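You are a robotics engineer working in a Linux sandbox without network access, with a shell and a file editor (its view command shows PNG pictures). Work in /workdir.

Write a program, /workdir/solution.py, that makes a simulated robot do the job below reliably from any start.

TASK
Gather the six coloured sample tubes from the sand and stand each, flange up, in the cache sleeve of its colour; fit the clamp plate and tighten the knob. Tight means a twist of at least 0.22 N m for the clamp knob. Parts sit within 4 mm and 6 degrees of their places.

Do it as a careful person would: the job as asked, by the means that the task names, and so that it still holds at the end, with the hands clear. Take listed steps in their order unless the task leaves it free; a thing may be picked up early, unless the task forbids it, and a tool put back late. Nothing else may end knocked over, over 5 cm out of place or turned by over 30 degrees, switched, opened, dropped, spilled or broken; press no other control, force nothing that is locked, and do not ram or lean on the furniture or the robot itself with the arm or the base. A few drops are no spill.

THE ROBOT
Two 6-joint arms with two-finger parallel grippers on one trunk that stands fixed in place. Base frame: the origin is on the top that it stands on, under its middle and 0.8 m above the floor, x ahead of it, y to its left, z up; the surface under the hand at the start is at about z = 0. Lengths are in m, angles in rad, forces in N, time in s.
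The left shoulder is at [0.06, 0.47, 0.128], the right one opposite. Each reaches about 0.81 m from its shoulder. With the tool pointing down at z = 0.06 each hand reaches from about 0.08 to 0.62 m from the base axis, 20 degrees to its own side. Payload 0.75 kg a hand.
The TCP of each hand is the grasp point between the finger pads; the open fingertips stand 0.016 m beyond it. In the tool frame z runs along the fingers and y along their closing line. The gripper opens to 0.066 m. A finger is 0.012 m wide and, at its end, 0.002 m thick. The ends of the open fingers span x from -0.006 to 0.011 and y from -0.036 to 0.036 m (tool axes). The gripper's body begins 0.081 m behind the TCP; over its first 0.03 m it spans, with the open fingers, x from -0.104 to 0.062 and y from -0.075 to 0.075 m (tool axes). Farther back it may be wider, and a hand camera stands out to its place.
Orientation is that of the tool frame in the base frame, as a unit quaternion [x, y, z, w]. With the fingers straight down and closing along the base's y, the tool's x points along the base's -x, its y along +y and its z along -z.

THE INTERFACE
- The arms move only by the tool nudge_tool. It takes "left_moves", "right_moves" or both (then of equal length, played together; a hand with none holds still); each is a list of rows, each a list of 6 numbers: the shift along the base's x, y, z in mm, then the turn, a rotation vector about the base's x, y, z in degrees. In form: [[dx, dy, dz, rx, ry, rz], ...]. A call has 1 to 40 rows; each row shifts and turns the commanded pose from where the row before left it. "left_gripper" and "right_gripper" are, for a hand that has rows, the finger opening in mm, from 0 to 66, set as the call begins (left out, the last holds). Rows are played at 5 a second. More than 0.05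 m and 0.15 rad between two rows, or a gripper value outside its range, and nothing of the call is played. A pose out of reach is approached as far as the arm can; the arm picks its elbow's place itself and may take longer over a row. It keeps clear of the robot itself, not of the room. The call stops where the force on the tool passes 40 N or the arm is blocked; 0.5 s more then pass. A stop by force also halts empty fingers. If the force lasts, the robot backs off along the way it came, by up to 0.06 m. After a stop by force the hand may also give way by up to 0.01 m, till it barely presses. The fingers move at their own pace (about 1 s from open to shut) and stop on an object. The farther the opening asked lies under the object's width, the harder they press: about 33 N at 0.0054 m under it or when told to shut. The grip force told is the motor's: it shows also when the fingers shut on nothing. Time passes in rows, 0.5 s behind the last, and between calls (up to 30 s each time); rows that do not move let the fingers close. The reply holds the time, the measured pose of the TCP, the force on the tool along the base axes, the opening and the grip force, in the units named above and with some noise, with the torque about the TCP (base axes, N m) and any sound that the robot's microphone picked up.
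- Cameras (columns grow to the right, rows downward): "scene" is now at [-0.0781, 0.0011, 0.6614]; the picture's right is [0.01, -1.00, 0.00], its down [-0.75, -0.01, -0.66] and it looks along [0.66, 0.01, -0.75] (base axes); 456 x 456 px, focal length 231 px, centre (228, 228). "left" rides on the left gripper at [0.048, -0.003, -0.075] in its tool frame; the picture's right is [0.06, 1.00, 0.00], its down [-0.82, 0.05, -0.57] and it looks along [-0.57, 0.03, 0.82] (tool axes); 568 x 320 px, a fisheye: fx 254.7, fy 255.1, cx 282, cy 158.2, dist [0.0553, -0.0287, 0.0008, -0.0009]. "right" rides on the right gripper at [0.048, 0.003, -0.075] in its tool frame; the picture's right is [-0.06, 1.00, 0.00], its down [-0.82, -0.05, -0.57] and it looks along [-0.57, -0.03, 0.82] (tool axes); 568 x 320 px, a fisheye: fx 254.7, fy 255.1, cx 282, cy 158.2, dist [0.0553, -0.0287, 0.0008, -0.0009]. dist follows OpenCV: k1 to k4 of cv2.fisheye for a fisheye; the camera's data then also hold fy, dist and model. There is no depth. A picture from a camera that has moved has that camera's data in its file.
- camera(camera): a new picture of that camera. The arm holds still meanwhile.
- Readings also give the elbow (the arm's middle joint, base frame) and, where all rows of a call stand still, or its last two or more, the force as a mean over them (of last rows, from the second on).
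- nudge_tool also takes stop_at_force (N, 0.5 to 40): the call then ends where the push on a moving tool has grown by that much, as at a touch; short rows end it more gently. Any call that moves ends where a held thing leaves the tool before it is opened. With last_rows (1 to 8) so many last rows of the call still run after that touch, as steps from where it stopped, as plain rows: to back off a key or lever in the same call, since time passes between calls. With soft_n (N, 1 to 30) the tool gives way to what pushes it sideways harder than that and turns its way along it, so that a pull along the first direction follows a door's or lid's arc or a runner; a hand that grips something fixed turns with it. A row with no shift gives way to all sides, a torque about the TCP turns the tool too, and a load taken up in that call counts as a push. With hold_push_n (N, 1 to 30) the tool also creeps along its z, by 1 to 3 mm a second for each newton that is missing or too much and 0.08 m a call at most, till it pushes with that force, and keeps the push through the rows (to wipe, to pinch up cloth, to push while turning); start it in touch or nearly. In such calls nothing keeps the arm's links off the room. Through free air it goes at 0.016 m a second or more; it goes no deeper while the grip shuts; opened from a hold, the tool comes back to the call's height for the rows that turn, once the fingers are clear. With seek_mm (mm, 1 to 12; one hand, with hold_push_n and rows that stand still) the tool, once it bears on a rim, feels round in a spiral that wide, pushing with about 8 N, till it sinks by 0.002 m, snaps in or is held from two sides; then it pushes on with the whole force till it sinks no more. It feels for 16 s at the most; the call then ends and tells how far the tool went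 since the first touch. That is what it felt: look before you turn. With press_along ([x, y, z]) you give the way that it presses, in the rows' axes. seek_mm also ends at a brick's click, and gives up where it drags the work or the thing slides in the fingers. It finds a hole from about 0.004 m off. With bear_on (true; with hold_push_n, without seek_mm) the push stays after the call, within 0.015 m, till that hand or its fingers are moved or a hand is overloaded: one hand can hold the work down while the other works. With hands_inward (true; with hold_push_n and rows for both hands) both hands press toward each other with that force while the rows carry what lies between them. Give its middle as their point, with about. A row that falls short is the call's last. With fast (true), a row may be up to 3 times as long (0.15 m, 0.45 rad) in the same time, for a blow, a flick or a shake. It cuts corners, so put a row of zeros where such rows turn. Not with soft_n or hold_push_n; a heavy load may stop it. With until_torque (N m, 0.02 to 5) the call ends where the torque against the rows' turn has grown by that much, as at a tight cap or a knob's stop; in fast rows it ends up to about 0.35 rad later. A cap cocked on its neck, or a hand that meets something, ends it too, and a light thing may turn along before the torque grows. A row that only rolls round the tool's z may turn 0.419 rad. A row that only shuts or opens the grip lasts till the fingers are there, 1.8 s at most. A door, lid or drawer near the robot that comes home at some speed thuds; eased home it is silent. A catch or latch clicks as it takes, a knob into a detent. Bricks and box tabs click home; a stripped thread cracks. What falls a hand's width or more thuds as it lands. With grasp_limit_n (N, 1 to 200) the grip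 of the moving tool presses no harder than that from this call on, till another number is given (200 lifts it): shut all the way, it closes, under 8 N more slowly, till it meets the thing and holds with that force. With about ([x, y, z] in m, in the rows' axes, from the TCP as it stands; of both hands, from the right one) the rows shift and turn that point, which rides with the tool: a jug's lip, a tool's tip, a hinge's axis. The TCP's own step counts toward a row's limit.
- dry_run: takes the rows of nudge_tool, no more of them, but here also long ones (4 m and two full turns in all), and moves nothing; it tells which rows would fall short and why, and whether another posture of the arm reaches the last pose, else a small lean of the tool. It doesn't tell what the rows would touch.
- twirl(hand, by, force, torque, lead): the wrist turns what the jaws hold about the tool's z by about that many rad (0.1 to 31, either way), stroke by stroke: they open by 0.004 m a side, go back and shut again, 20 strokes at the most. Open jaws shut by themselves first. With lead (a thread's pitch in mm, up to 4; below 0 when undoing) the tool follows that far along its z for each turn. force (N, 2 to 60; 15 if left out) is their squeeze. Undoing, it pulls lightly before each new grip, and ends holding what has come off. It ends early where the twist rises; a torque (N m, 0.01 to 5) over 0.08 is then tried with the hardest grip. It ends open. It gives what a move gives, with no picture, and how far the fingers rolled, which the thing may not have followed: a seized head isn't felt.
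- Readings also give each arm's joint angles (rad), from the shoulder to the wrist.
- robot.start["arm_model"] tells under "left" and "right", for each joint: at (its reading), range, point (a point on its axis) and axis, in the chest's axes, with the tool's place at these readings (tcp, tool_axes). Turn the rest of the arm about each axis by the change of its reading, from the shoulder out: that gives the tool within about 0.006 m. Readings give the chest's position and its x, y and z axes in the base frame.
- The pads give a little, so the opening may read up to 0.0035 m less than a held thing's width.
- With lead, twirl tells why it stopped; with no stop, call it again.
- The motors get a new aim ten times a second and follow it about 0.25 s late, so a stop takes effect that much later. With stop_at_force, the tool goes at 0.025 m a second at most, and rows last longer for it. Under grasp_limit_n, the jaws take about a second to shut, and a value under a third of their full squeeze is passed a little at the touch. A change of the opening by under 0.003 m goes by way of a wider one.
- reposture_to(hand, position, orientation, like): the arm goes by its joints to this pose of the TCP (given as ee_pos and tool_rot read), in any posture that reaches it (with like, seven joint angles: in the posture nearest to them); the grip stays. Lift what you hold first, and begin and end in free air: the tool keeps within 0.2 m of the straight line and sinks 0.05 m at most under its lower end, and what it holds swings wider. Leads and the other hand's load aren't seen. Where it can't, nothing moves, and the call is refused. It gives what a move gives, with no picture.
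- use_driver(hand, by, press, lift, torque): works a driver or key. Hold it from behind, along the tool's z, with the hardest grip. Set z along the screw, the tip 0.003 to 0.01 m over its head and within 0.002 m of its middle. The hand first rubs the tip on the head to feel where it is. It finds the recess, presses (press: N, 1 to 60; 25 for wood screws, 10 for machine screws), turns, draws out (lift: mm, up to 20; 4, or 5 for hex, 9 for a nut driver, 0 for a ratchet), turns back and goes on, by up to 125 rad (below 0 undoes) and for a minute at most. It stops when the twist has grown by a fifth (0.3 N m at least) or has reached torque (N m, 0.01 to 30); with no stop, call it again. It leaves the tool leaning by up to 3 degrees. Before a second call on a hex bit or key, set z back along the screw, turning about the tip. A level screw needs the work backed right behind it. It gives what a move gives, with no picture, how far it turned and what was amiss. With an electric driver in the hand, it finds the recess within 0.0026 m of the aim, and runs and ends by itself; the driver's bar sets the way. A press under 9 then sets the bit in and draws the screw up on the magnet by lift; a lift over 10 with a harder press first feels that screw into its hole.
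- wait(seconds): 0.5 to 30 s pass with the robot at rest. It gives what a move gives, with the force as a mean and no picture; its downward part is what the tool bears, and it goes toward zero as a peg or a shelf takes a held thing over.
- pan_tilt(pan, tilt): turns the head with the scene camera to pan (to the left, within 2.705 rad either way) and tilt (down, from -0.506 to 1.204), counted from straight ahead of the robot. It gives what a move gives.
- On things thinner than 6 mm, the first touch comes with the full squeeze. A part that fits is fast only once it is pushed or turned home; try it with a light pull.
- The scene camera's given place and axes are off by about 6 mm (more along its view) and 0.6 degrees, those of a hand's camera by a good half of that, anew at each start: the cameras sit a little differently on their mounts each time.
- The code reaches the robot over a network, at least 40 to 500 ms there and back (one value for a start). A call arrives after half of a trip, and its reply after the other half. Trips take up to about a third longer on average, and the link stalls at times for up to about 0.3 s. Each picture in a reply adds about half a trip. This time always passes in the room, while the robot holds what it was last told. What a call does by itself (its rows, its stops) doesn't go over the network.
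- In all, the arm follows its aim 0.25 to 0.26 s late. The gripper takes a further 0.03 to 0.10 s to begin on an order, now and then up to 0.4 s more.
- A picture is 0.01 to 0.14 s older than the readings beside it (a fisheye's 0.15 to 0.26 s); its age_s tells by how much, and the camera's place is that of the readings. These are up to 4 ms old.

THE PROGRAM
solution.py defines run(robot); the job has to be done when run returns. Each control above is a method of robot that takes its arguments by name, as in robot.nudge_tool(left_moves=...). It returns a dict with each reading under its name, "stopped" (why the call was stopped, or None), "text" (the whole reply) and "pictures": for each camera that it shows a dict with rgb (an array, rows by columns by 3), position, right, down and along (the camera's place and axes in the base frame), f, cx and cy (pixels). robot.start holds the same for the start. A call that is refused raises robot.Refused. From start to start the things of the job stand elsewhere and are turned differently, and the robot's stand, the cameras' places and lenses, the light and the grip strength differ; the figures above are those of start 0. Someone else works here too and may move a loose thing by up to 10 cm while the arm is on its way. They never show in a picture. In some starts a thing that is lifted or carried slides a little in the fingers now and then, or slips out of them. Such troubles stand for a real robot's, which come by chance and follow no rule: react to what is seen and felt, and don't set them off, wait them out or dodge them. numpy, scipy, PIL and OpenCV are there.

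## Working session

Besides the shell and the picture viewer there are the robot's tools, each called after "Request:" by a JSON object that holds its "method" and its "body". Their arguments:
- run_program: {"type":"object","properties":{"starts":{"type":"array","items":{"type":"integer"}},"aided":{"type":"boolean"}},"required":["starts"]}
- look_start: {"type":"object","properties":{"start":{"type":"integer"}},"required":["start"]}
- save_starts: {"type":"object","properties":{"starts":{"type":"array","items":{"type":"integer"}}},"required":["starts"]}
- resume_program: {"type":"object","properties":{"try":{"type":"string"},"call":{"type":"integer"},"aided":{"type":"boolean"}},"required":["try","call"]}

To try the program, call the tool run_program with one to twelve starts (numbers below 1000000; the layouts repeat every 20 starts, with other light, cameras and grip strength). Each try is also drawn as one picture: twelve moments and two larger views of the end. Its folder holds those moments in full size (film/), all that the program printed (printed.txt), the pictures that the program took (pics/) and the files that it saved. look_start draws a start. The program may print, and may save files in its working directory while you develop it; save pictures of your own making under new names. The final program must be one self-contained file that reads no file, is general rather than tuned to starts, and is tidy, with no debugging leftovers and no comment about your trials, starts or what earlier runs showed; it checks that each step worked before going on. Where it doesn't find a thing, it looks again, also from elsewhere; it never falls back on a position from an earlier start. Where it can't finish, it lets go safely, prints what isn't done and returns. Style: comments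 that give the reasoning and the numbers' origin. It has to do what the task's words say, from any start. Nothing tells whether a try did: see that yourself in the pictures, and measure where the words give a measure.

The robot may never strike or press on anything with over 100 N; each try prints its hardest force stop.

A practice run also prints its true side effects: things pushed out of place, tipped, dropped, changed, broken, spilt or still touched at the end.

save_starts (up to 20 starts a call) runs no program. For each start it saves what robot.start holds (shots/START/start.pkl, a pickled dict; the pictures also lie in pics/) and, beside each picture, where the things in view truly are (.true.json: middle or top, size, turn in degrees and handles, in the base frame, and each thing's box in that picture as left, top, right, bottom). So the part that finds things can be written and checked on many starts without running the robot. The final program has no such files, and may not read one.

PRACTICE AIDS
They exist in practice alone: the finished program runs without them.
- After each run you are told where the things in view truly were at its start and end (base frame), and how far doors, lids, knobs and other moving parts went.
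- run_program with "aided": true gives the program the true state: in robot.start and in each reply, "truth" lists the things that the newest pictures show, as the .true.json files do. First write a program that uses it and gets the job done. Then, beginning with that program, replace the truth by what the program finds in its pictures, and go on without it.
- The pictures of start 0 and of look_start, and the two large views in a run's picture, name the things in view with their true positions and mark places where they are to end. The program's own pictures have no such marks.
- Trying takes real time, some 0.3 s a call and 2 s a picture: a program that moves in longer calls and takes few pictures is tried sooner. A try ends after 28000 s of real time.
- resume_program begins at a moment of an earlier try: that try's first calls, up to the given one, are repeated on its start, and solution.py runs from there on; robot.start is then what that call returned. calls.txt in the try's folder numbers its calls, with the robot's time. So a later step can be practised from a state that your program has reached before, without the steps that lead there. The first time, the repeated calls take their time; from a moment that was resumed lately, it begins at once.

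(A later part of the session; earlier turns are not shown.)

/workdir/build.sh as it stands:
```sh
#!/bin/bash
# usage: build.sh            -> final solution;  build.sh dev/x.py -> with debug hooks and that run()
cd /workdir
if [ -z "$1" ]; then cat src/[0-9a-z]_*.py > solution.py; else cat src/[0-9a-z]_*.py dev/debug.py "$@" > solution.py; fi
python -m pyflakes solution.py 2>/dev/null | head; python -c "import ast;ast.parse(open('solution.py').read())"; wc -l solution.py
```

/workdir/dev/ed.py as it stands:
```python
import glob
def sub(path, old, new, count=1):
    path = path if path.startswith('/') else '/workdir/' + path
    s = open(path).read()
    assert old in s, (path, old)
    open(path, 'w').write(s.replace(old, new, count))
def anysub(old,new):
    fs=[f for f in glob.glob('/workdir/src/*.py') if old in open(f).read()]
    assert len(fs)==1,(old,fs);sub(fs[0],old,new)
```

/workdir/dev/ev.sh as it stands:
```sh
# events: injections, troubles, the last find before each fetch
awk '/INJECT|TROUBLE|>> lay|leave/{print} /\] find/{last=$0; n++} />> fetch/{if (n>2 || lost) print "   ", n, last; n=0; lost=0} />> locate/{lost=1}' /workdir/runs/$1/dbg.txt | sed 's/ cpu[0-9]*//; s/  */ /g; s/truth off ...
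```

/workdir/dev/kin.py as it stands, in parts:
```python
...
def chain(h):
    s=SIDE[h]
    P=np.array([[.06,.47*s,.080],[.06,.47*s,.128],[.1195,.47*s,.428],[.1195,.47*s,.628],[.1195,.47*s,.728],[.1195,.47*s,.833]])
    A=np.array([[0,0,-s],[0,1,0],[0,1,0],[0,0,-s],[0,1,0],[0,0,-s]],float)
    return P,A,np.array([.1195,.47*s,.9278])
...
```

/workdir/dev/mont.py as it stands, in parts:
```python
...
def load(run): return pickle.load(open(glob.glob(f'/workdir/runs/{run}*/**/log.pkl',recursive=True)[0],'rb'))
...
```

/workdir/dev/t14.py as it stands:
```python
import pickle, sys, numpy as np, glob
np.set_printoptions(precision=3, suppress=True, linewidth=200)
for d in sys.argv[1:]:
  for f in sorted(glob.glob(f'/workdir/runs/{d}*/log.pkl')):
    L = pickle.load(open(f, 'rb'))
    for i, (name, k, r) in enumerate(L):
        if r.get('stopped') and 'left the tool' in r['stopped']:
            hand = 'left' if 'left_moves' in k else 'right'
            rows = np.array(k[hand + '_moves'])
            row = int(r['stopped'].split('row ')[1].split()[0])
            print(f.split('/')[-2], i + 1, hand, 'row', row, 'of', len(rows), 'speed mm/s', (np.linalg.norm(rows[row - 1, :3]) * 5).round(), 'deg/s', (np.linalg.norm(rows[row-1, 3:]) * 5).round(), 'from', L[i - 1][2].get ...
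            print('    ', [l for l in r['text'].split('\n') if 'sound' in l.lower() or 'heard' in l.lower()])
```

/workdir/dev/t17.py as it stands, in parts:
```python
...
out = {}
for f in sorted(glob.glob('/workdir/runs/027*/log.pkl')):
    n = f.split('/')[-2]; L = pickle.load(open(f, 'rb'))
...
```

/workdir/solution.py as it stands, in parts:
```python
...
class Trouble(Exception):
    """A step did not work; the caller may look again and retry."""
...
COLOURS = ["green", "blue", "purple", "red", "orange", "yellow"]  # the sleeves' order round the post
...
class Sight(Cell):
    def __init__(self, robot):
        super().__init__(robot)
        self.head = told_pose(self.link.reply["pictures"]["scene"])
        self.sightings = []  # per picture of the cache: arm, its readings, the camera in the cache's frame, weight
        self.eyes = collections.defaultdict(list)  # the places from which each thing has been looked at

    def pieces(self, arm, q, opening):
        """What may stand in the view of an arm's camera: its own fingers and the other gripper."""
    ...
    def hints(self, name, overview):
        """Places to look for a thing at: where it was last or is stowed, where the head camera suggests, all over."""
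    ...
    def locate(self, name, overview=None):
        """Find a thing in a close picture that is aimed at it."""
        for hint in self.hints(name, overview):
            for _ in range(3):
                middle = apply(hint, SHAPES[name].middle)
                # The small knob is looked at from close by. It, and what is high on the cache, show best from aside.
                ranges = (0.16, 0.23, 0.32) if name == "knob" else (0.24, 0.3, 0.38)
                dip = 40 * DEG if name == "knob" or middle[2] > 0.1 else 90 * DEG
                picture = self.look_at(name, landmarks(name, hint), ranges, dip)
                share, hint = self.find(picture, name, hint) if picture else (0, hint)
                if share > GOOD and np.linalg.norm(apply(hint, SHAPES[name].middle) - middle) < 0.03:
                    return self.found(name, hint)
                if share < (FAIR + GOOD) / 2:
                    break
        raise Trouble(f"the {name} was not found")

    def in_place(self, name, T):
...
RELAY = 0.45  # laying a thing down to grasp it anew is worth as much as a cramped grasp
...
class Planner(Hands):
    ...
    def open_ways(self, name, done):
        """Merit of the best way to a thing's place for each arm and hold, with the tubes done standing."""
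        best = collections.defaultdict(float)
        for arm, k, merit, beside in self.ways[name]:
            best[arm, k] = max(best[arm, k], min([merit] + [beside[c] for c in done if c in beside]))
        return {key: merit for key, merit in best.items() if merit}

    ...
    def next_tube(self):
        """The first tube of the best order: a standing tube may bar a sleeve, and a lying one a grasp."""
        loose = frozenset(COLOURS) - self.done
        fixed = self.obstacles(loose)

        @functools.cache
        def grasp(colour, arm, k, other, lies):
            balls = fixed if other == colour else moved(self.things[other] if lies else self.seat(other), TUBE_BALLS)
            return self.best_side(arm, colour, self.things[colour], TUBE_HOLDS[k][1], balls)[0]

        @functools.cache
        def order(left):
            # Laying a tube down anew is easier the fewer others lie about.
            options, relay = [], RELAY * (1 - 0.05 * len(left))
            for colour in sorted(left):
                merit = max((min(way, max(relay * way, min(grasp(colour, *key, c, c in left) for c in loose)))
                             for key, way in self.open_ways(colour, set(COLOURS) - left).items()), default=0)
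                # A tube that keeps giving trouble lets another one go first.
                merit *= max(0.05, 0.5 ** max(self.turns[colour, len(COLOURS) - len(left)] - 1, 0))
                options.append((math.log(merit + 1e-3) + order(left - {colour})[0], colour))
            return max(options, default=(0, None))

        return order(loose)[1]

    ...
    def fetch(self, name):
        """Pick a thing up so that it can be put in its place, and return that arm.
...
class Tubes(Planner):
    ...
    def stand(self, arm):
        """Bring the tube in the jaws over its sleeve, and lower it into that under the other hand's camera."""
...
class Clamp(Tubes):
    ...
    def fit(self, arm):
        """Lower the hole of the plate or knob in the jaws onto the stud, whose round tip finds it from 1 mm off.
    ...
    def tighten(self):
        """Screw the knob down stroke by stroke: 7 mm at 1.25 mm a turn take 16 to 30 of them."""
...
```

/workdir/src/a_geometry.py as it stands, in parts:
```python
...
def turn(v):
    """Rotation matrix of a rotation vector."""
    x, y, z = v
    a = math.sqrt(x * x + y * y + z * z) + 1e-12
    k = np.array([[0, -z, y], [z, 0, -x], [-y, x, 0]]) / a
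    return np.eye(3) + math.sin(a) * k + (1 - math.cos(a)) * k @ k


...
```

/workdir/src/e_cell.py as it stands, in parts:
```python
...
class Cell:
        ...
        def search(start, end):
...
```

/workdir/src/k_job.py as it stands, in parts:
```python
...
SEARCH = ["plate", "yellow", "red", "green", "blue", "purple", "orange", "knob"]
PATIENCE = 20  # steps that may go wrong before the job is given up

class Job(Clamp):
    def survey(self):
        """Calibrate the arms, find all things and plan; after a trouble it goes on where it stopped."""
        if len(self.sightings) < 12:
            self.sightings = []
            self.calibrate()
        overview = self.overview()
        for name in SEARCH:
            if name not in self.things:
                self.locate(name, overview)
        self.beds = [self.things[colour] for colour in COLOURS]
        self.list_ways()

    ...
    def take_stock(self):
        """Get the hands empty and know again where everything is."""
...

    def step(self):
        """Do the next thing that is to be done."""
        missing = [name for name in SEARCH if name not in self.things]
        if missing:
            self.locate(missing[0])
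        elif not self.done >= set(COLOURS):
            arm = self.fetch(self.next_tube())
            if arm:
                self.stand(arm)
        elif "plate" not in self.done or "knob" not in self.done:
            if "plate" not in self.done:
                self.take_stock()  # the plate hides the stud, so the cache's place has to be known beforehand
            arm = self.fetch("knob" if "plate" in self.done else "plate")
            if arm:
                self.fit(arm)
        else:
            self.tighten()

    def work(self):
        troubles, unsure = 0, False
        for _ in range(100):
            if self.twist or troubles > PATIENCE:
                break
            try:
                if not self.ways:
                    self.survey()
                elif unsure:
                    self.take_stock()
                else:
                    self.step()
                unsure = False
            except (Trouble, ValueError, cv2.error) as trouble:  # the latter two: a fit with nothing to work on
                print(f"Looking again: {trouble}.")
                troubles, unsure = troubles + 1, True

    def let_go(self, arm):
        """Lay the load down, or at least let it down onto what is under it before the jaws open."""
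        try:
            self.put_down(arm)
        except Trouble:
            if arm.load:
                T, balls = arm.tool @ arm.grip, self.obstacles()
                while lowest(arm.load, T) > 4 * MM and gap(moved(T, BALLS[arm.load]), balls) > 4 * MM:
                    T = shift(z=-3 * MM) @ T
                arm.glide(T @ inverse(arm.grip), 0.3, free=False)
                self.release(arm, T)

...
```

View /workdir/v/a.png

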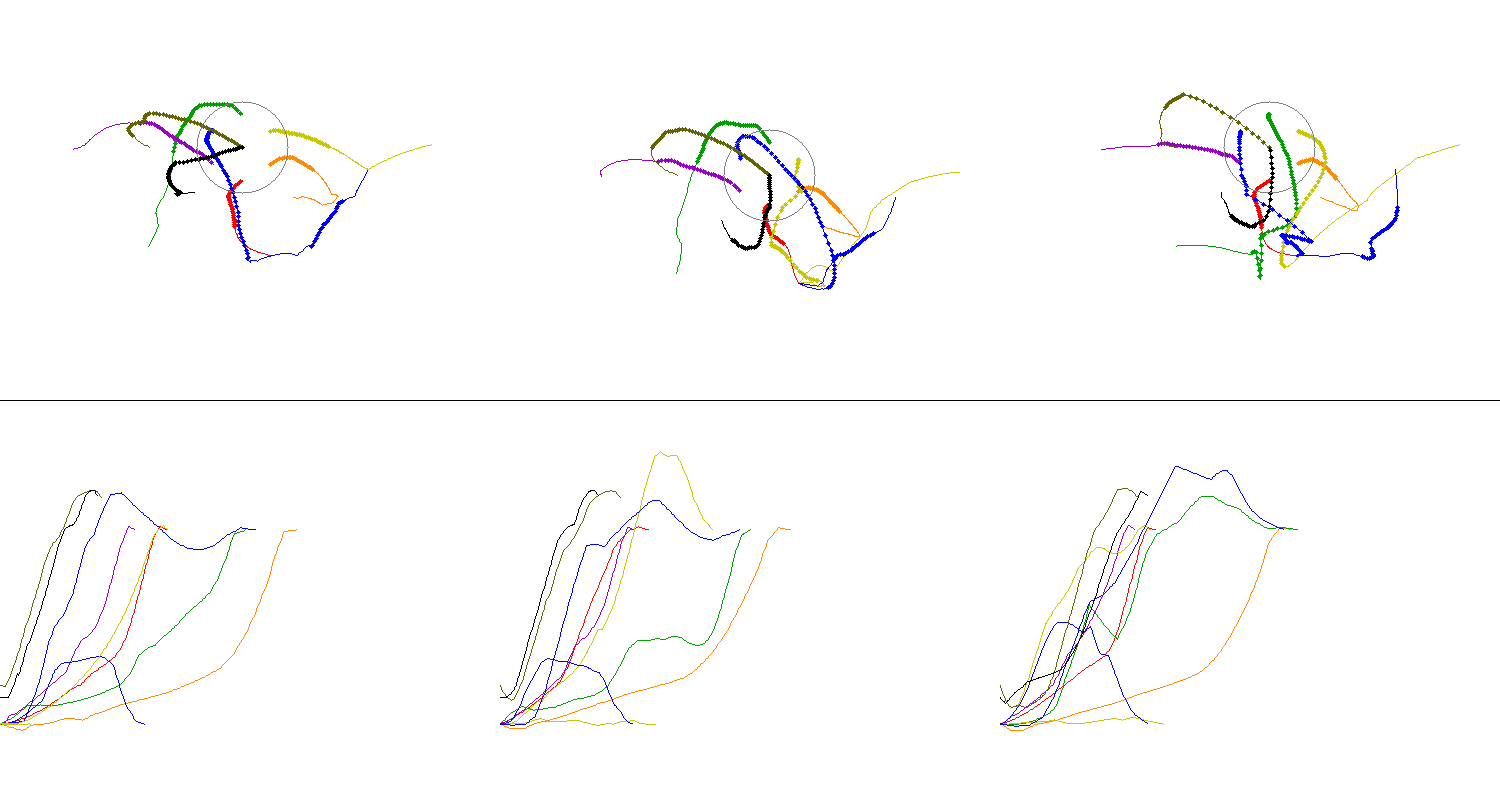

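```bash
cd /workdir && python - <<'EOF'
import re,glob,numpy as np
n=0
for f in sorted(glob.glob('runs/02[347]*/dbg.txt')):
    for l in open(f):
        m=re.search(r'\[(\d+) .*watch (\w+) (\w+) .*grip change \[(.*?)\] \[(.*?)\].*lean ([\d.]+)',l)
        if m:
            n+=1; d=np.array(m.group(4).split(),float); r=np.array(m.group(5).split(),float)
            if np.linalg.norm(d)>4.5 or np.linalg.norm(r)>3.5: print(f.split('/')[1],m.group(1),m.group(2),m.group(3),d,r,m.group(6))
print(n)
EOF
```

```text
023_start1 223 left green [ 1.9  0.7 -0.7] [ 0.  -6.2  0.1] 80.1
023_start5 413 left plate [0.8 0.  2.8] [-0.   3.7  0.1] 28.4
023_start5 415 left plate [-1.  -0.1 -2.3] [ 0.  -3.8 -0.1] 3.5
023_start7 134 right purple [-0.8  0.6  1.9] [ 0.  -5.8  0.3] 27.1
023_start7 137 left purple [-0.5 -2.  -0.2] [-0.   6.2 -0.1] 6.7
023_start9 103 right red [2.6 0.3 7. ] [-0.  -0.  -0.8] 86.3
023_start9 275 left knob [-4.3 -0.5 13. ] [-0.1 15.3 -0.7] 16.0
023_start9 289 left knob [ 7.8 -0.9 -9.7] [  0.3 -14.9  -0.1] 15.5
024_start21 166 left purple [ 0.3  2.3 -2.8] [-0.1  3.7 -2.1] 5.0
024_start22 82 left orange [-1.1  0.5  1. ] [-0.  -4.6 -0.8] 4.8
024_start22 121 left purple [3.2 0.3 1.3] [ -0.  -13.3  -0.3] 73.7
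024_start22 124 right purple [ 0.8  2.4 -2.1] [ 0.  -4.7  1.1] 4.0
024_start22 185 right blue [ 0.4 -0.3 -0.2] [ 0.  -6.3 -0.3] 80.5
024_start22 207 right blue [-2.2 -1.4  2.8] [-0.   5.6  1. ] 5.5
024_start24 269 left knob [ 1.6  0.1 -1.4] [-0.  -6.4  0.5] 6.5
024_start24 271 left knob [-1.  -0.1  2.5] [-0.   7.4 -0.1] 7.0
024_start25 84 left orange [-2.8 -0.3  3.6] [ 0.  11.8 -0.3] 11.5
024_start26 103 left green [-0.4 -0.2 -0.9] [ 0.   6.9 -0.7] 79.4
024_start27 266 left knob [-1.1  0.1  4.6] [0.  2.4 0.6] 2.5
024_start28 84 left green [-0.3 -0.3 -0.3] [-0.   4.8  0.9] 81.5
024_start28 112 right purple [-0.6  1.3  0.5] [ 0.  -4.9  0.7] 4.3
024_start28 201 left yellow [ 0.6 -0.   0.4] [-0.1 -3.8 -0.2] 1.5
024_start30 88 right green [-2.7 -0.1  1.3] [-0.1  3.9  0.6] 3.2
024_start30 193 right blue [ 0.2 -0.3  0.1] [ 0.  -5.2 -0.1] 81.4
024_start33 146 right yellow [0.5 0.2 0.4] [ 0.   5.8 -0.1] 80.5
027_start41 274 left knob [-0.2 -0.3  2. ] [ 0.   3.5 -0.5] 4.1
027_start41 282 left knob [ 1.   0.  -2.1] [-0.  -5.   0.3] 5.2
027_start47 254 left knob [-1.9  0.2  5.8] [ 0.   3.7 -0.2] 4.2
027_start47 256 left knob [-4.2  1.7 14.2] [ 0.1 16.8  0.1] 17.5
027_start47 371 left knob [ 9.9  0.1 -2.8] [  0.  -11.5  -0.1] 12.7
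027_start47 378 left knob [  7.7  -2.1 -12.4] [ -0.  -11.8  -0.2] 12.1
027_start47 387 left knob [  4.8  -1.1 -12.5] [ -0.1 -10.1  -0. ] 10.8
955
```

```bash
cd /workdir/dev && python - <<'EOF'
from ed import *
anysub('''        self.eyes = collections.defaultdict(list)  # the places from which each thing has been looked at
''','''        self.eyes = collections.defaultdict(list)  # the places from which each thing has been looked at
        self.given_up = set()  # the things that are nowhere to be seen
''')
anysub('''        """Find a thing in a close picture that is aimed at it."""
        for hint in self.hints(name, overview):
''','''        """Find a thing in a close picture that is aimed at it; after three rounds of all places it is given up."""
        for hint in itertools.chain(self.hints(name, overview), self.hints(name, None), self.hints(name, None)):
''')
anysub('''        raise Trouble(f"the {name} was not found")
''','''        self.given_up.add(name)
        self.lost.pop(name, None)
        raise Trouble(f"the {name} was not found")
''')
anysub('''        loose = frozenset(COLOURS) - self.done
''','''        loose = frozenset(COLOURS) - self.done - self.given_up
''')
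anysub('''            options, relay = [], RELAY * (1 - 0.05 * len(left))
''','''            options, relay, done = [], RELAY * (1 - 0.05 * len(left)), self.done | loose - left
''')
anysub("self.open_ways(colour, set(COLOURS) - left).items())","self.open_ways(colour, done).items())")
anysub("self.turns[colour, len(COLOURS) - len(left)]","self.turns[colour, len(done)]")
s=open('/workdir/src/k_job.py').read()
a=s.index("    def step(self):"); b=s.index("    def let_go(")
s=s[:a]+'''    def step(self):
        """Do the next thing that is to be done; returns whether there is more to do."""
        part = "knob" if "plate" in self.done else "plate"
        if self.missing():
            self.locate(self.missing()[0])
        elif set(COLOURS) - self.done - self.given_up:
            arm = self.fetch(self.next_tube())
            if arm:
                self.stand(arm)
        elif self.given_up & {*COLOURS, part}:  # the plate would shut a missing tube out
            return False
        elif part not in self.done:
            if part == "plate":
                self.take_stock()  # the plate hides the stud, so the cache's place has to be known beforehand
            arm = self.fetch(part)
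            if arm:
                self.fit(arm)
        else:
            self.tighten()
            return False
        return True

    def work(self):
        troubles, unsure = 0, False
        for _ in range(100):
            try:
                if not self.ways:
                    self.survey()
                elif unsure:
                    self.take_stock()
                elif not self.step():
                    return
                unsure = False
            except (Trouble, ValueError, cv2.error) as trouble:  # the latter two: a fit with nothing to work on
                print(f"Trouble: {trouble}.")
                troubles, unsure = troubles + 1, True
                if troubles > PATIENCE:
                    return

'''+s[b:]
s=s.replace('''class Job(Clamp):
''','''class Job(Clamp):
    def missing(self):
        return [name for name in SEARCH if name not in self.things and name not in self.given_up]

''')
s=s.replace('''        for name in SEARCH:
            if name not in self.things:
                self.locate(name, overview)
        self.beds = [self.things[colour] for colour in COLOURS]
''','''        for name in self.missing():
            self.locate(name, overview)
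        self.beds = [self.things[colour] for colour in COLOURS if colour in self.things]
''')
open('/workdir/src/k_job.py','w').write(s)
EOF
grep -n 'things\["plate"\]\|things\["knob"\]' ../src/*.py | cut -c1-140; cd .. && ./build.sh && awk 'length>120' solution.py; cat dev/x0.py
```

```text
../src/g_hands.py:21:            away = min(landmarks(name, T) - self.things["plate"][:3, 3], key=np.linalg.norm)
../src/j_clamp.py:39:        camera, plate = picture.camera, self.things["plate"]
../src/j_clamp.py:40:        knob = arm.tool @ arm.grip if held else self.things["knob"]
../src/j_clamp.py:57:            self.things["knob"] = self.seat("knob", (inverse(self.cache) @ knob)[2, 3])
../src/j_clamp.py:140:        return self.things["knob"] @ spin(yaw)
../src/j_clamp.py:145:            self.lose("knob", self.things["knob"])
../src/j_clamp.py:147:        return (inverse(self.seat("knob")) @ self.things["knob"])[2, 3]
2164 solution.py
```

```bash
cd /workdir && ./build.sh dev/x0.py
```

```text
2321 solution.py
```

Request:
{"method": "run_program", "body": {"starts": [49,40,42,43,28,1], "aided": true}}

```text
start 49: the program ran to its end; ended at 1862 s after 521 calls; force stops 0; side effects: none; picture: runs/028_start49/film.png
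truly, at the start (base frame, m): red sample tube middle [0.212, -0.089, 0.016], turned 0.0 degrees; yellow sample tube middle [0.414, -0.38, 0.016], turned 72.0 degrees; green sample tube middle [0.23, 0.134, 0.016], turned -168.0 degrees; blue sample tube middle [0.369, -0.265, 0.016], turned 84.0 degrees; orange sample tube middle [0.319, -0.129, 0.016], turned 36.0 degrees; purple sample tube middle [0.406, 0.27, 0.016], turned -66.0 degrees; clamp plate middle [0.409, 0.132, 0.054], turned -90.0 degrees; clamp knob middle [0.327, 0.052, 0.042], turned -90.0 degrees; crust crumb middle [0.303, 0.16, 0.004], turned -29.0 degrees; crust crumb middle [0.339, 0.112, 0.003], turned 42.0 degrees; crust crumb middle [0.288, 0.107, 0.004], turned -90.0 degrees; crust crumb middle [0.259, 0.182, 0.004], turned 4.0 degrees; crust crumb middle [0.266, 0.093, 0.004], turned -83.0 degrees; crust crumb middle [0.272, 0.22, 0.003], turned 74.0 degrees; crust crumb middle [0.303, 0.233, 0.002], turned 10.0 degrees; sample cache middle [0.4, 0.021, 0.134], turned -90.0 degrees
truly, at the end (base frame, m): red sample tube middle [0.349, -0.037, 0.127], turned 74.0 degrees; yellow sample tube middle [0.437, -0.09, 0.128], turned 168.0 degrees; green sample tube middle [0.468, -0.039, 0.127], turned -1.0 degrees; blue sample tube middle [0.439, 0.013, 0.127], turned -22.0 degrees; orange sample tube middle [0.377, -0.089, 0.127], turned 177.0 degrees; purple sample tube middle [0.38, 0.014, 0.127], turned -15.0 degrees; clamp plate middle [0.409, -0.038, 0.235], turned -80.0 degrees; clamp knob middle [0.409, -0.037, 0.257], turned -132.0 degrees; near front castor brake middle [0.296, 0.436, 0.115], turned to -0.0 degrees (shut 0.0, open 22.0); near front castor fork middle [0.349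, 0.475, 0.117], turned to 0.0 degrees (shut 0.0, open 360.0); near front castor wheel middle [0.324, 0.456, 0.06], turned to -0.0 degrees (shut 0.0, open 360.0); tube cap middle [0.234, -0.598, 0.195], turned -80.0 degrees; speckled stone middle [0.279, 0.381, 0.017], turned -60.0 degrees; pebble middle [0.239, 0.357, 0.008], turned -62.0 degrees; pebble middle [0.217, 0.343, 0.004], turned -64.0 degrees; pebble middle [0.22, 0.377, 0.006], turned -56.0 degrees
truly, parts that move: near front castor brake turns from 0 (shut) to 22 (open) degrees: -0 at the start, -0 to -0 on the way, -0 at the end; near front castor fork turns from 0 (shut) to 360 (open) degrees: 0 at the start, 0 to 0 on the way, 0 at the end; near front castor wheel turns from 0 (shut) to 360 (open) degrees: -0 at the start, -0 to -0 on the way, -0 at the end
Trouble: the left arm did not get there: stopped in row 13 (left hand): the held thing left the tool; the commanded pose is now the measured one.
Trouble: the right arm did not get there: stopped in row 17 (right hand): the held thing left the tool; the commanded pose is now the measured one.
Done: the tubes stand in their sleeves, the plate is on, the knob took about 0.29 N m.

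start 40: the program ran to its end; ended at 1867 s after 603 calls; force stops 0; side effects: none; picture: runs/028_start40/film.png
truly, at the start (base frame, m): red sample tube middle [0.262, -0.039, 0.016], turned 0.0 degrees; yellow sample tube middle [0.464, -0.33, 0.016], turned 72.0 degrees; green sample tube middle [0.28, 0.184, 0.016], turned -168.0 degrees; blue sample tube middle [0.419, -0.215, 0.016], turned 84.0 degrees; orange sample tube middle [0.369, -0.079, 0.016], turned 36.0 degrees; purple sample tube middle [0.456, 0.32, 0.016], turned -66.0 degrees; clamp plate middle [0.459, 0.182, 0.054], turned -90.0 degrees; clamp knob middle [0.377, 0.102, 0.042], turned -90.0 degrees; crust crumb middle [0.304, -0.079, 0.004], turned 0.0 degrees; crust crumb middle [0.334, -0.152, 0.004], turned 28.0 degrees; crust crumb middle [0.251, 0.197, 0.004], turned -1.0 degrees; crust crumb middle [0.309, 0.232, 0.004], turned 4.0 degrees; crust crumb middle [0.316, 0.143, 0.004], turned -83.0 degrees; crust crumb middle [0.338, 0.157, 0.004], turned -90.0 degrees; crust crumb middle [0.255, 0.152, 0.003], turned -69.0 degrees; crust crumb middle [0.353, 0.21, 0.004], turned -29.0 degrees
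truly, at the end (base frame, m): red sample tube middle [0.401, 0.015, 0.127], turned 81.0 degrees; yellow sample tube middle [0.489, -0.038, 0.128], turned -160.0 degrees; green sample tube middle [0.52, 0.013, 0.127], turned 4.0 degrees; blue sample tube middle [0.492, 0.066, 0.127], turned 2.0 degrees; orange sample tube middle [0.431, -0.038, 0.127], turned 175.0 degrees; purple sample tube middle [0.431, 0.066, 0.127], turned -21.0 degrees; clamp plate middle [0.461, 0.013, 0.235], turned -103.0 degrees; clamp knob middle [0.461, 0.014, 0.257], turned -146.0 degrees; tube cap middle [0.284, -0.548, 0.195], turned -80.0 degrees; near front castor brake middle [0.346, 0.486, 0.115], turned to -0.0 degrees (shut 0.0, open 22.0); near front castor fork middle [0.399, 0.525, 0.117], turned to 0.0 degrees (shut 0.0, open 360.0); tube cap middle [0.284, -0.614, 0.195], turned -105.0 degrees; pebble middle [0.267, 0.393, 0.004], turned -64.0 degrees; pebble middle [0.289, 0.407, 0.008], turned -62.0 degrees; pebble middle [0.27, 0.427, 0.006], turned -56.0 degrees; speckled stone middle [0.329, 0.431, 0.017], turned -60.0 degrees
truly, parts that move: near front castor brake turns from 0 (shut) to 22 (open) degrees: -0 at the start, -0 to -0 on the way, -0 at the end; near front castor fork turns from 0 (shut) to 360 (open) degrees: 0 at the start, 0 to 0 on the way, 0 at the end; near front castor wheel turns from 0 (shut) to 360 (open) degrees: -0 at the start, -0 to -0 on the way, -0 at the end
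Trouble: the knob slipped out of the fingers.
Not done: the knob is not tight.

start 42: the program ran to its end; ended at 1736 s after 518 calls; force stops 0; side effects: none; picture: runs/028_start42/film.png
truly, at the start (base frame, m): red sample tube middle [0.262, -0.089, 0.016], turned 0.0 degrees; yellow sample tube middle [0.464, -0.38, 0.016], turned 72.0 degrees; green sample tube middle [0.28, 0.134, 0.016], turned -168.0 degrees; blue sample tube middle [0.419, -0.265, 0.016], turned 84.0 degrees; orange sample tube middle [0.369, -0.129, 0.016], turned 36.0 degrees; purple sample tube middle [0.456, 0.27, 0.016], turned -66.0 degrees; clamp plate middle [0.459, 0.132, 0.054], turned -90.0 degrees; clamp knob middle [0.377, 0.052, 0.042], turned -90.0 degrees; crust crumb middle [0.304, -0.129, 0.004], turned 0.0 degrees; crust crumb middle [0.309, 0.182, 0.004], turned 4.0 degrees; crust crumb middle [0.334, -0.202, 0.004], turned 28.0 degrees; crust crumb middle [0.353, 0.16, 0.004], turned -29.0 degrees; crust crumb middle [0.322, 0.22, 0.003], turned 74.0 degrees; crust crumb middle [0.361, -0.194, 0.003], turned -60.0 degrees; crust crumb middle [0.251, 0.147, 0.004], turned -1.0 degrees; crust crumb middle [0.307, -0.085, 0.004], turned -38.0 degrees
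truly, at the end (base frame, m): red sample tube middle [0.4, -0.036, 0.127], turned 72.0 degrees; yellow sample tube middle [0.488, -0.091, 0.127], turned -135.0 degrees; green sample tube middle [0.519, -0.04, 0.127], turned 12.0 degrees; blue sample tube middle [0.49, 0.012, 0.127], turned -17.0 degrees; orange sample tube middle [0.428, -0.09, 0.128], turned 177.0 degrees; purple sample tube middle [0.43, 0.014, 0.127], turned 8.0 degrees; clamp plate middle [0.46, -0.039, 0.235], turned -153.0 degrees; clamp knob middle [0.459, -0.039, 0.257], turned 175.0 degrees; near front castor brake middle [0.346, 0.436, 0.115], turned to -0.0 degrees (shut 0.0, open 22.0); near front castor fork middle [0.399, 0.475, 0.117], turned to 0.0 degrees (shut 0.0, open 360.0); tube cap middle [0.284, -0.598, 0.195], turned -80.0 degrees; pebble middle [0.267, 0.343, 0.004], turned -64.0 degrees; pebble middle [0.289, 0.357, 0.008], turned -62.0 degrees; pebble middle [0.27, 0.377, 0.006], turned -56.0 degrees; near front castor wheel middle [0.374, 0.456, 0.06], turned to -0.0 degrees (shut 0.0, open 360.0); speckled stone middle [0.329, 0.381, 0.017], turned -60.0 degrees
truly, parts that move: near front castor brake turns from 0 (shut) to 22 (open) degrees: -0 at the start, -0 to -0 on the way, -0 at the end; near front castor fork turns from 0 (shut) to 360 (open) degrees: 0 at the start, 0 to 0 on the way, 0 at the end; near front castor wheel turns from 0 (shut) to 360 (open) degrees: -0 at the start, -0 to -0 on the way, -0 at the end
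Done: the tubes stand in their sleeves, the plate is on, the knob took about 0.26 N m.

start 43: the program ran to its end; ended at 1635 s after 536 calls; force stops 0; side effects: none; picture: runs/028_start43/film.png
truly, at the start (base frame, m): red sample tube middle [0.262, -0.039, 0.016], turned 0.0 degrees; yellow sample tube middle [0.464, -0.33, 0.016], turned 72.0 degrees; green sample tube middle [0.28, 0.184, 0.016], turned -168.0 degrees; blue sample tube middle [0.419, -0.215, 0.016], turned 84.0 degrees; orange sample tube middle [0.369, -0.079, 0.016], turned 36.0 degrees; purple sample tube middle [0.456, 0.32, 0.016], turned -66.0 degrees; clamp plate middle [0.459, 0.182, 0.054], turned -90.0 degrees; clamp knob middle [0.377, 0.102, 0.042], turned -90.0 degrees; crust crumb middle [0.304, -0.079, 0.004], turned 0.0 degrees; crust crumb middle [0.316, 0.143, 0.004], turned -83.0 degrees; crust crumb middle [0.338, 0.157, 0.004], turned -90.0 degrees; crust crumb middle [0.307, -0.035, 0.004], turned -38.0 degrees; crust crumb middle [0.309, 0.232, 0.004], turned 4.0 degrees; crust crumb middle [0.251, 0.197, 0.004], turned -1.0 degrees; crust crumb middle [0.353, 0.21, 0.004], turned -29.0 degrees; crust crumb middle [0.334, -0.152, 0.004], turned 28.0 degrees
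truly, at the end (base frame, m): red sample tube middle [0.4, 0.014, 0.127], turned 76.0 degrees; yellow sample tube middle [0.487, -0.044, 0.128], turned -169.0 degrees; green sample tube middle [0.519, 0.007, 0.127], turned -5.0 degrees; blue sample tube middle [0.491, 0.06, 0.127], turned 12.0 degrees; orange sample tube middle [0.427, -0.039, 0.127], turned 82.0 degrees; purple sample tube middle [0.431, 0.063, 0.127], turned -19.0 degrees; clamp plate middle [0.46, 0.01, 0.235], turned -108.0 degrees; clamp knob middle [0.459, 0.01, 0.257], turned -170.0 degrees; tube cap middle [0.284, -0.548, 0.195], turned -80.0 degrees; near front castor brake middle [0.346, 0.486, 0.115], turned to -0.0 degrees (shut 0.0, open 22.0); near front castor fork middle [0.399, 0.525, 0.117], turned to 0.0 degrees (shut 0.0, open 360.0); tube cap middle [0.284, -0.614, 0.195], turned -105.0 degrees; pebble middle [0.267, 0.393, 0.004], turned -64.0 degrees; pebble middle [0.289, 0.407, 0.008], turned -62.0 degrees; pebble middle [0.27, 0.427, 0.006], turned -56.0 degrees; speckled stone middle [0.329, 0.431, 0.017], turned -60.0 degrees
truly, parts that move: near front castor brake turns from 0 (shut) to 22 (open) degrees: -0 at the start, -0 to -0 on the way, -0 at the end; near front castor fork turns from 0 (shut) to 360 (open) degrees: 0 at the start, 0 to 0 on the way, 0 at the end
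Done: the tubes stand in their sleeves, the plate is on, the knob took about 0.25 N m.

start 28: the program ran to its end; ended at 1714 s after 531 calls; force stops 0; side effects: none; picture: runs/028_start28/film.png
truly, at the start (base frame, m): red sample tube middle [0.262, -0.089, 0.016], turned 0.0 degrees; yellow sample tube middle [0.464, -0.38, 0.016], turned 72.0 degrees; green sample tube middle [0.28, 0.134, 0.016], turned -168.0 degrees; blue sample tube middle [0.419, -0.265, 0.016], turned 84.0 degrees; orange sample tube middle [0.369, -0.129, 0.016], turned 36.0 degrees; purple sample tube middle [0.456, 0.27, 0.016], turned -66.0 degrees; clamp plate middle [0.459, 0.132, 0.054], turned -90.0 degrees; clamp knob middle [0.377, 0.052, 0.042], turned -90.0 degrees; crust crumb middle [0.338, 0.107, 0.004], turned -90.0 degrees; crust crumb middle [0.353, 0.161, 0.004], turned -29.0 degrees; crust crumb middle [0.304, -0.129, 0.004], turned 0.0 degrees; crust crumb middle [0.316, 0.093, 0.004], turned -83.0 degrees; crust crumb middle [0.309, 0.183, 0.004], turned 4.0 degrees; crust crumb middle [0.334, -0.202, 0.004], turned 28.0 degrees; crust crumb middle [0.307, -0.085, 0.004], turned -38.0 degrees; crust crumb middle [0.251, 0.148, 0.004], turned -1.0 degrees
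truly, at the end (base frame, m): red sample tube middle [0.399, -0.035, 0.127], turned 72.0 degrees; yellow sample tube middle [0.489, -0.088, 0.127], turned -149.0 degrees; green sample tube middle [0.518, -0.036, 0.127], turned 10.0 degrees; blue sample tube middle [0.49, 0.015, 0.127], turned 20.0 degrees; orange sample tube middle [0.43, -0.087, 0.128], turned 173.0 degrees; purple sample tube middle [0.429, 0.017, 0.127], turned -12.0 degrees; clamp plate middle [0.459, -0.037, 0.235], turned -131.0 degrees; clamp knob middle [0.459, -0.036, 0.257], turned 179.0 degrees; near front castor brake middle [0.346, 0.436, 0.115], turned to -0.0 degrees (shut 0.0, open 22.0); near front castor fork middle [0.399, 0.475, 0.117], turned to 0.0 degrees (shut 0.0, open 360.0); tube cap middle [0.284, -0.598, 0.195], turned -80.0 degrees; near front castor wheel middle [0.374, 0.456, 0.06], turned to -0.0 degrees (shut 0.0, open 360.0); pebble middle [0.267, 0.343, 0.004], turned -64.0 degrees; pebble middle [0.289, 0.358, 0.008], turned -62.0 degrees; speckled stone middle [0.329, 0.381, 0.017], turned -60.0 degrees; pebble middle [0.27, 0.377, 0.006], turned -56.0 degrees
truly, parts that move: near front castor brake turns from 0 (shut) to 22 (open) degrees: -0 at the start, -0 to -0 on the way, -0 at the end; near front castor fork turns from 0 (shut) to 360 (open) degrees: 0 at the start, 0 to 0 on the way, 0 at the end; near front castor wheel turns from 0 (shut) to 360 (open) degrees: -0 at the start, -0 to -0 on the way, -0 at the end
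Trouble: the left arm did not get there: stopped in row 11 (left hand): the held thing left the tool; the commanded pose is now the measured one.
Not done: the knob is not tight.

start 1: the program ran to its end; ended at 1528 s after 483 calls; force stops 0; side effects: none; picture: runs/028_start1/film.png
truly, at the start (base frame, m): red sample tube middle [0.212, -0.089, 0.016], turned 0.0 degrees; yellow sample tube middle [0.414, -0.38, 0.016], turned 72.0 degrees; green sample tube middle [0.23, 0.134, 0.016], turned -168.0 degrees; blue sample tube middle [0.369, -0.265, 0.016], turned 84.0 degrees; orange sample tube middle [0.319, -0.129, 0.016], turned 36.0 degrees; purple sample tube middle [0.406, 0.27, 0.016], turned -66.0 degrees; clamp plate middle [0.409, 0.132, 0.054], turned -90.0 degrees; clamp knob middle [0.327, 0.052, 0.042], turned -90.0 degrees; crust crumb middle [0.339, 0.113, 0.003], turned 42.0 degrees; sample cache middle [0.399, 0.021, 0.134], turned -90.0 degrees; crust crumb middle [0.303, 0.161, 0.004], turned -29.0 degrees; crust crumb middle [0.288, 0.107, 0.004], turned -90.0 degrees; crust crumb middle [0.266, 0.093, 0.004], turned -83.0 degrees; crust crumb middle [0.259, 0.183, 0.004], turned 4.0 degrees; crust crumb middle [0.254, -0.129, 0.004], turned 0.0 degrees; crust crumb middle [0.303, 0.233, 0.002], turned 10.0 degrees
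truly, at the end (base frame, m): red sample tube middle [0.349, -0.035, 0.127], turned 81.0 degrees; yellow sample tube middle [0.44, -0.088, 0.127], turned -134.0 degrees; green sample tube middle [0.469, -0.037, 0.127], turned 14.0 degrees; blue sample tube middle [0.439, 0.016, 0.127], turned -21.0 degrees; orange sample tube middle [0.378, -0.087, 0.128], turned 174.0 degrees; purple sample tube middle [0.38, 0.017, 0.127], turned 66.0 degrees; clamp plate middle [0.409, -0.037, 0.235], turned -126.0 degrees; clamp knob middle [0.409, -0.036, 0.257], turned 161.0 degrees; near front castor brake middle [0.296, 0.436, 0.115], turned to -0.0 degrees (shut 0.0, open 22.0); near front castor fork middle [0.349, 0.475, 0.117], turned to 0.0 degrees (shut 0.0, open 360.0); near front castor wheel middle [0.324, 0.456, 0.06], turned to -0.0 degrees (shut 0.0, open 360.0); tube cap middle [0.234, -0.598, 0.195], turned -80.0 degrees; speckled stone middle [0.279, 0.381, 0.017], turned -60.0 degrees; pebble middle [0.239, 0.358, 0.008], turned -62.0 degrees; pebble middle [0.217, 0.343, 0.004], turned -64.0 degrees; pebble middle [0.22, 0.377, 0.006], turned -56.0 degrees
truly, parts that move: near front castor brake turns from 0 (shut) to 22 (open) degrees: -0 at the start, -0 to -0 on the way, -0 at the end; near front castor fork turns from 0 (shut) to 360 (open) degrees: 0 at the start, 0 to 0 on the way, 0 at the end; near front castor wheel turns from 0 (shut) to 360 (open) degrees: -0 at the start, -0 to -0 on the way, -0 at the end
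Done: the tubes stand in their sleeves, the plate is on, the knob took about 0.36 N m.
```

```bash
cd /workdir && sed -i "s/runs\/027\*\/log.pkl/runs\/02[78]*\/log.pkl/" dev/t17.py && python dev/t17.py | awk '/^028/{p=1} p' | cut -c1-160; for s in 40 28; do grep "\] stroke" runs/028_start$s/dbg.txt | tail -4 | sed 's/ cpu[0-9]*//; s/  */ /g' | cut -c1-330; done
```

```text
028_start1 18 force 21.0
   16 (121, 0) 25 dw 0000000600000000010000100 m 2220210100000001001000011
   17 (77, 1) 23 dw 00000000370200004207455 m 00022212020004313344445
028_start28 22 force 23.8
   19 (105, 0) 21 dw 000000000000000000000 m 212000120010000211111
   20 (89, 0) 21 dw 000002000000000000610 m 102221110010012112102
   21 (14, 0) 19 dw 2495431039180444415 m 1022232300510020233
028_start40 29 force 32.9
   24 (81, 0) 16 dw 0000000000000000 m 2110010100001101
   25 (78, 0) 16 dw 1011000100000000 m 0121000010100011
   26 (83, 0) 16 dw 0001001000000310 m 2111110111111022
   27 (23, 0) 16 dw 0182011250832953 m 2201131220213242
   28 (1, 0) 6 dw 941514 m 032304
028_start42 23 force 32.9
   19 (105, 0) 21 dw 000000000000000000000 m 121221100100000001211
   20 (90, 0) 21 dw 000000000000000018210 m 222121110023312222322
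   21 (15, 1) 21 dw 147011525109912643213 m 312323220020322243233
   22 (0, 0) 1 dw 7 m 4
028_start43 29 force 23.0
   25 (76, 0) 16 dw 3000000100002030 m 1110000000000000
   26 (85, 0) 16 dw 0000000000000000 m 1011000010001011
   27 (41, 0) 16 dw 0000022253005040 m 2220000123132203
   28 (5, 2) 9 dw 190663094 m 334211255
028_start49 19 force 30.9
   16 (126, 0) 25 dw 0000000000000000100000000 m 2121111100111000002111111
   17 (77, 1) 25 dw 0002000032000010210710993 m 0111110213402313424343445
   18 (0, 0) 1 dw 8 m 4
[543 1712s] stroke right 90 10 True median 0.04 strain [-0. 0.] jolts 0.7 brace [-0.3 1. 13.9] plate [462. 15. 235.] tilt 0 yaw -103.0 [-4, 14, 18, 13, -14, -4, -2, 5, 10, -1, 6, -1, 0, 3, 12, 7] knob [461. 15. 257.] tilt 0 yaw -39.0
[563 1765s] stroke right 90 10 True median 0.04 strain [0.04 0.09] jolts 1.0 brace [-0.4 1. 12.6] plate [462. 15. 235.] tilt 0 yaw -103.0 [19, 14, 11, 12, 11, 13, 2, 10, 10, 9, 7, 13, 14, 4, 17, 19] knob [461. 15. 257.] tilt 0 yaw -122.0
[584 1819s] stroke right 90 10 True median 0.05 strain [0.07 0.19] jolts 5.8 brace [-0.8 1.4 12.7] plate [461. 13. 235.] tilt 0 yaw -103.0 [15, 20, 2, 11, 13, 34, 7, 18, 25, -10, 19, 13, 29, 22, 35, 20] knob [461. 14. 257.] tilt 0 yaw -145.0
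[596 1846s] stroke right 90 10 True median 0.05 strain [0.17 0.22] jolts 8.3 brace [ 0.5 -0.4 12.4] plate [461. 13. 235.] tilt 0 yaw -103.0 [5, 34, 22, 34, 4, 40] knob [461. 14. 257.] tilt 0 yaw -146.0
[447 1493s] stroke right 100 -5 False median 0.03 strain [0.04 0.01] jolts 2.0 brace [-0.9 1.1 12.4] plate [459. -37. 235.] tilt 0 yaw -131.0 [8, -4, 4] knob [459. -36. 258.] tilt 0 yaw 27.0
[472 1558s] stroke right 100 -5 True median 0.04 strain [-0.03 0.06] jolts 1.9 brace [-1.9 0.6 12.6] plate [459. -37. 235.] tilt 0 yaw -131.0 [16, 14, 16, -13, 2, -16, 11, 15, 4, 4, 11, 1, -4, -8, -2, 16, 6, 6, 13, 9, 12] knob [459. -36. 257.] tilt 0 yaw -78.0
[499 1628s] stroke right 100 -5 True median 0.04 strain [0.01 0.08] jolts 0.9 brace [-0.6 0.9 12.2] plate [459. -37. 235.] tilt 0 yaw -131.0 [14, 5, 21, 18, 15, 11, 13, 11, -2, 3, 10, -7, -1, 11, 15, 6, 8, 16, 13, 2, 22] knob [459. -36. 257.] tilt 0 yaw -167.0
[524 1693s] stroke right 100 -5 True median 0.04 strain [-0.02 0.15] jolts 8.2 brace [-0.3 0.8 11.3] plate [459. -37. 235.] tilt 0 yaw -131.0 [14, -12, 24, 18, 24, 31, 18, 28, -31, -33, 48, 8, 0, -8, 22, -11, 17, 34, 34] knob [459. -36. 257.] tilt 0 yaw 179.0
```

```bash
cd /workdir && python dev/t14.py 028 | cut -c1-200; grep -c STOPPED runs/028*/dbg.txt; for s in 40 49 28; do bash dev/ev.sh 028_start$s 130 | grep -A3 '!' ; done
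```

```text
028_start28 211 left row 11 of 40 speed mm/s 25.0 deg/s 27.0 from None at [0.29, -0.0958, 0.2173] [0.674, 0.664, -0.201, 0.254]
     ['heard: thud']
028_start40 285 left row 11 of 11 speed mm/s 29.0 deg/s 3.0 from [0.3714, 0.0934, 0.0589] at [0.3708, 0.0973, 0.1171] [0.007, 0.905, -0.004, 0.426]
     []
028_start49 263 left row 13 of 21 speed mm/s 87.0 deg/s 27.0 from None at [0.3102, -0.0345, 0.2671] [0.667, 0.574, -0.257, 0.398]
     ['heard: thud']
028_start49 283 right row 17 of 33 speed mm/s 134.0 deg/s 23.0 from None at [0.2497, -0.0756, 0.1819] [0.943, -0.307, -0.063, -0.113]
     []
runs/028_start1/dbg.txt:0
runs/028_start28/dbg.txt:1
runs/028_start40/dbg.txt:1
runs/028_start42/dbg.txt:0
runs/028_start43/dbg.txt:0
runs/028_start49/dbg.txt:2
[285] ! the knob slipped out of the fingers
 3 [292] find 292 knob 0.65 at [377 100 42] lean 0 t [0.1 -0.8 -0.4] tilt 0 yaw -91.0
[315] leave knob
[263] ! the left arm did not get there: stopped in row 13 (left hand): the held thing left the tool; the commanded pose is now the
 4 [273] find 273 knob 0.69 at [260 -65 20] lean 90 t [6.1 -4.4 -0.3] tilt 90 yaw -71.0
[283] ! the right arm did not get there: stopped in row 17 (right hand): the held thing left the tool; the commanded pose is now t
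 3 [291] find 291 knob 0.65 at [273 -79 12] lean 0 t [4.8 -2.2 -0.4] tilt 0 yaw -94.0
[314] leave knob
[211] ! the left arm did not get there: stopped in row 11 (left hand): the held thing left the tool; the commanded pose is now the
 4 [220] find 220 blue 0.69 at [272 -82 15] lean 87 t [-0.5 -0.9 -0.8] tilt 93 yaw 174.0
[246] leave blue
[274] leave plate
```

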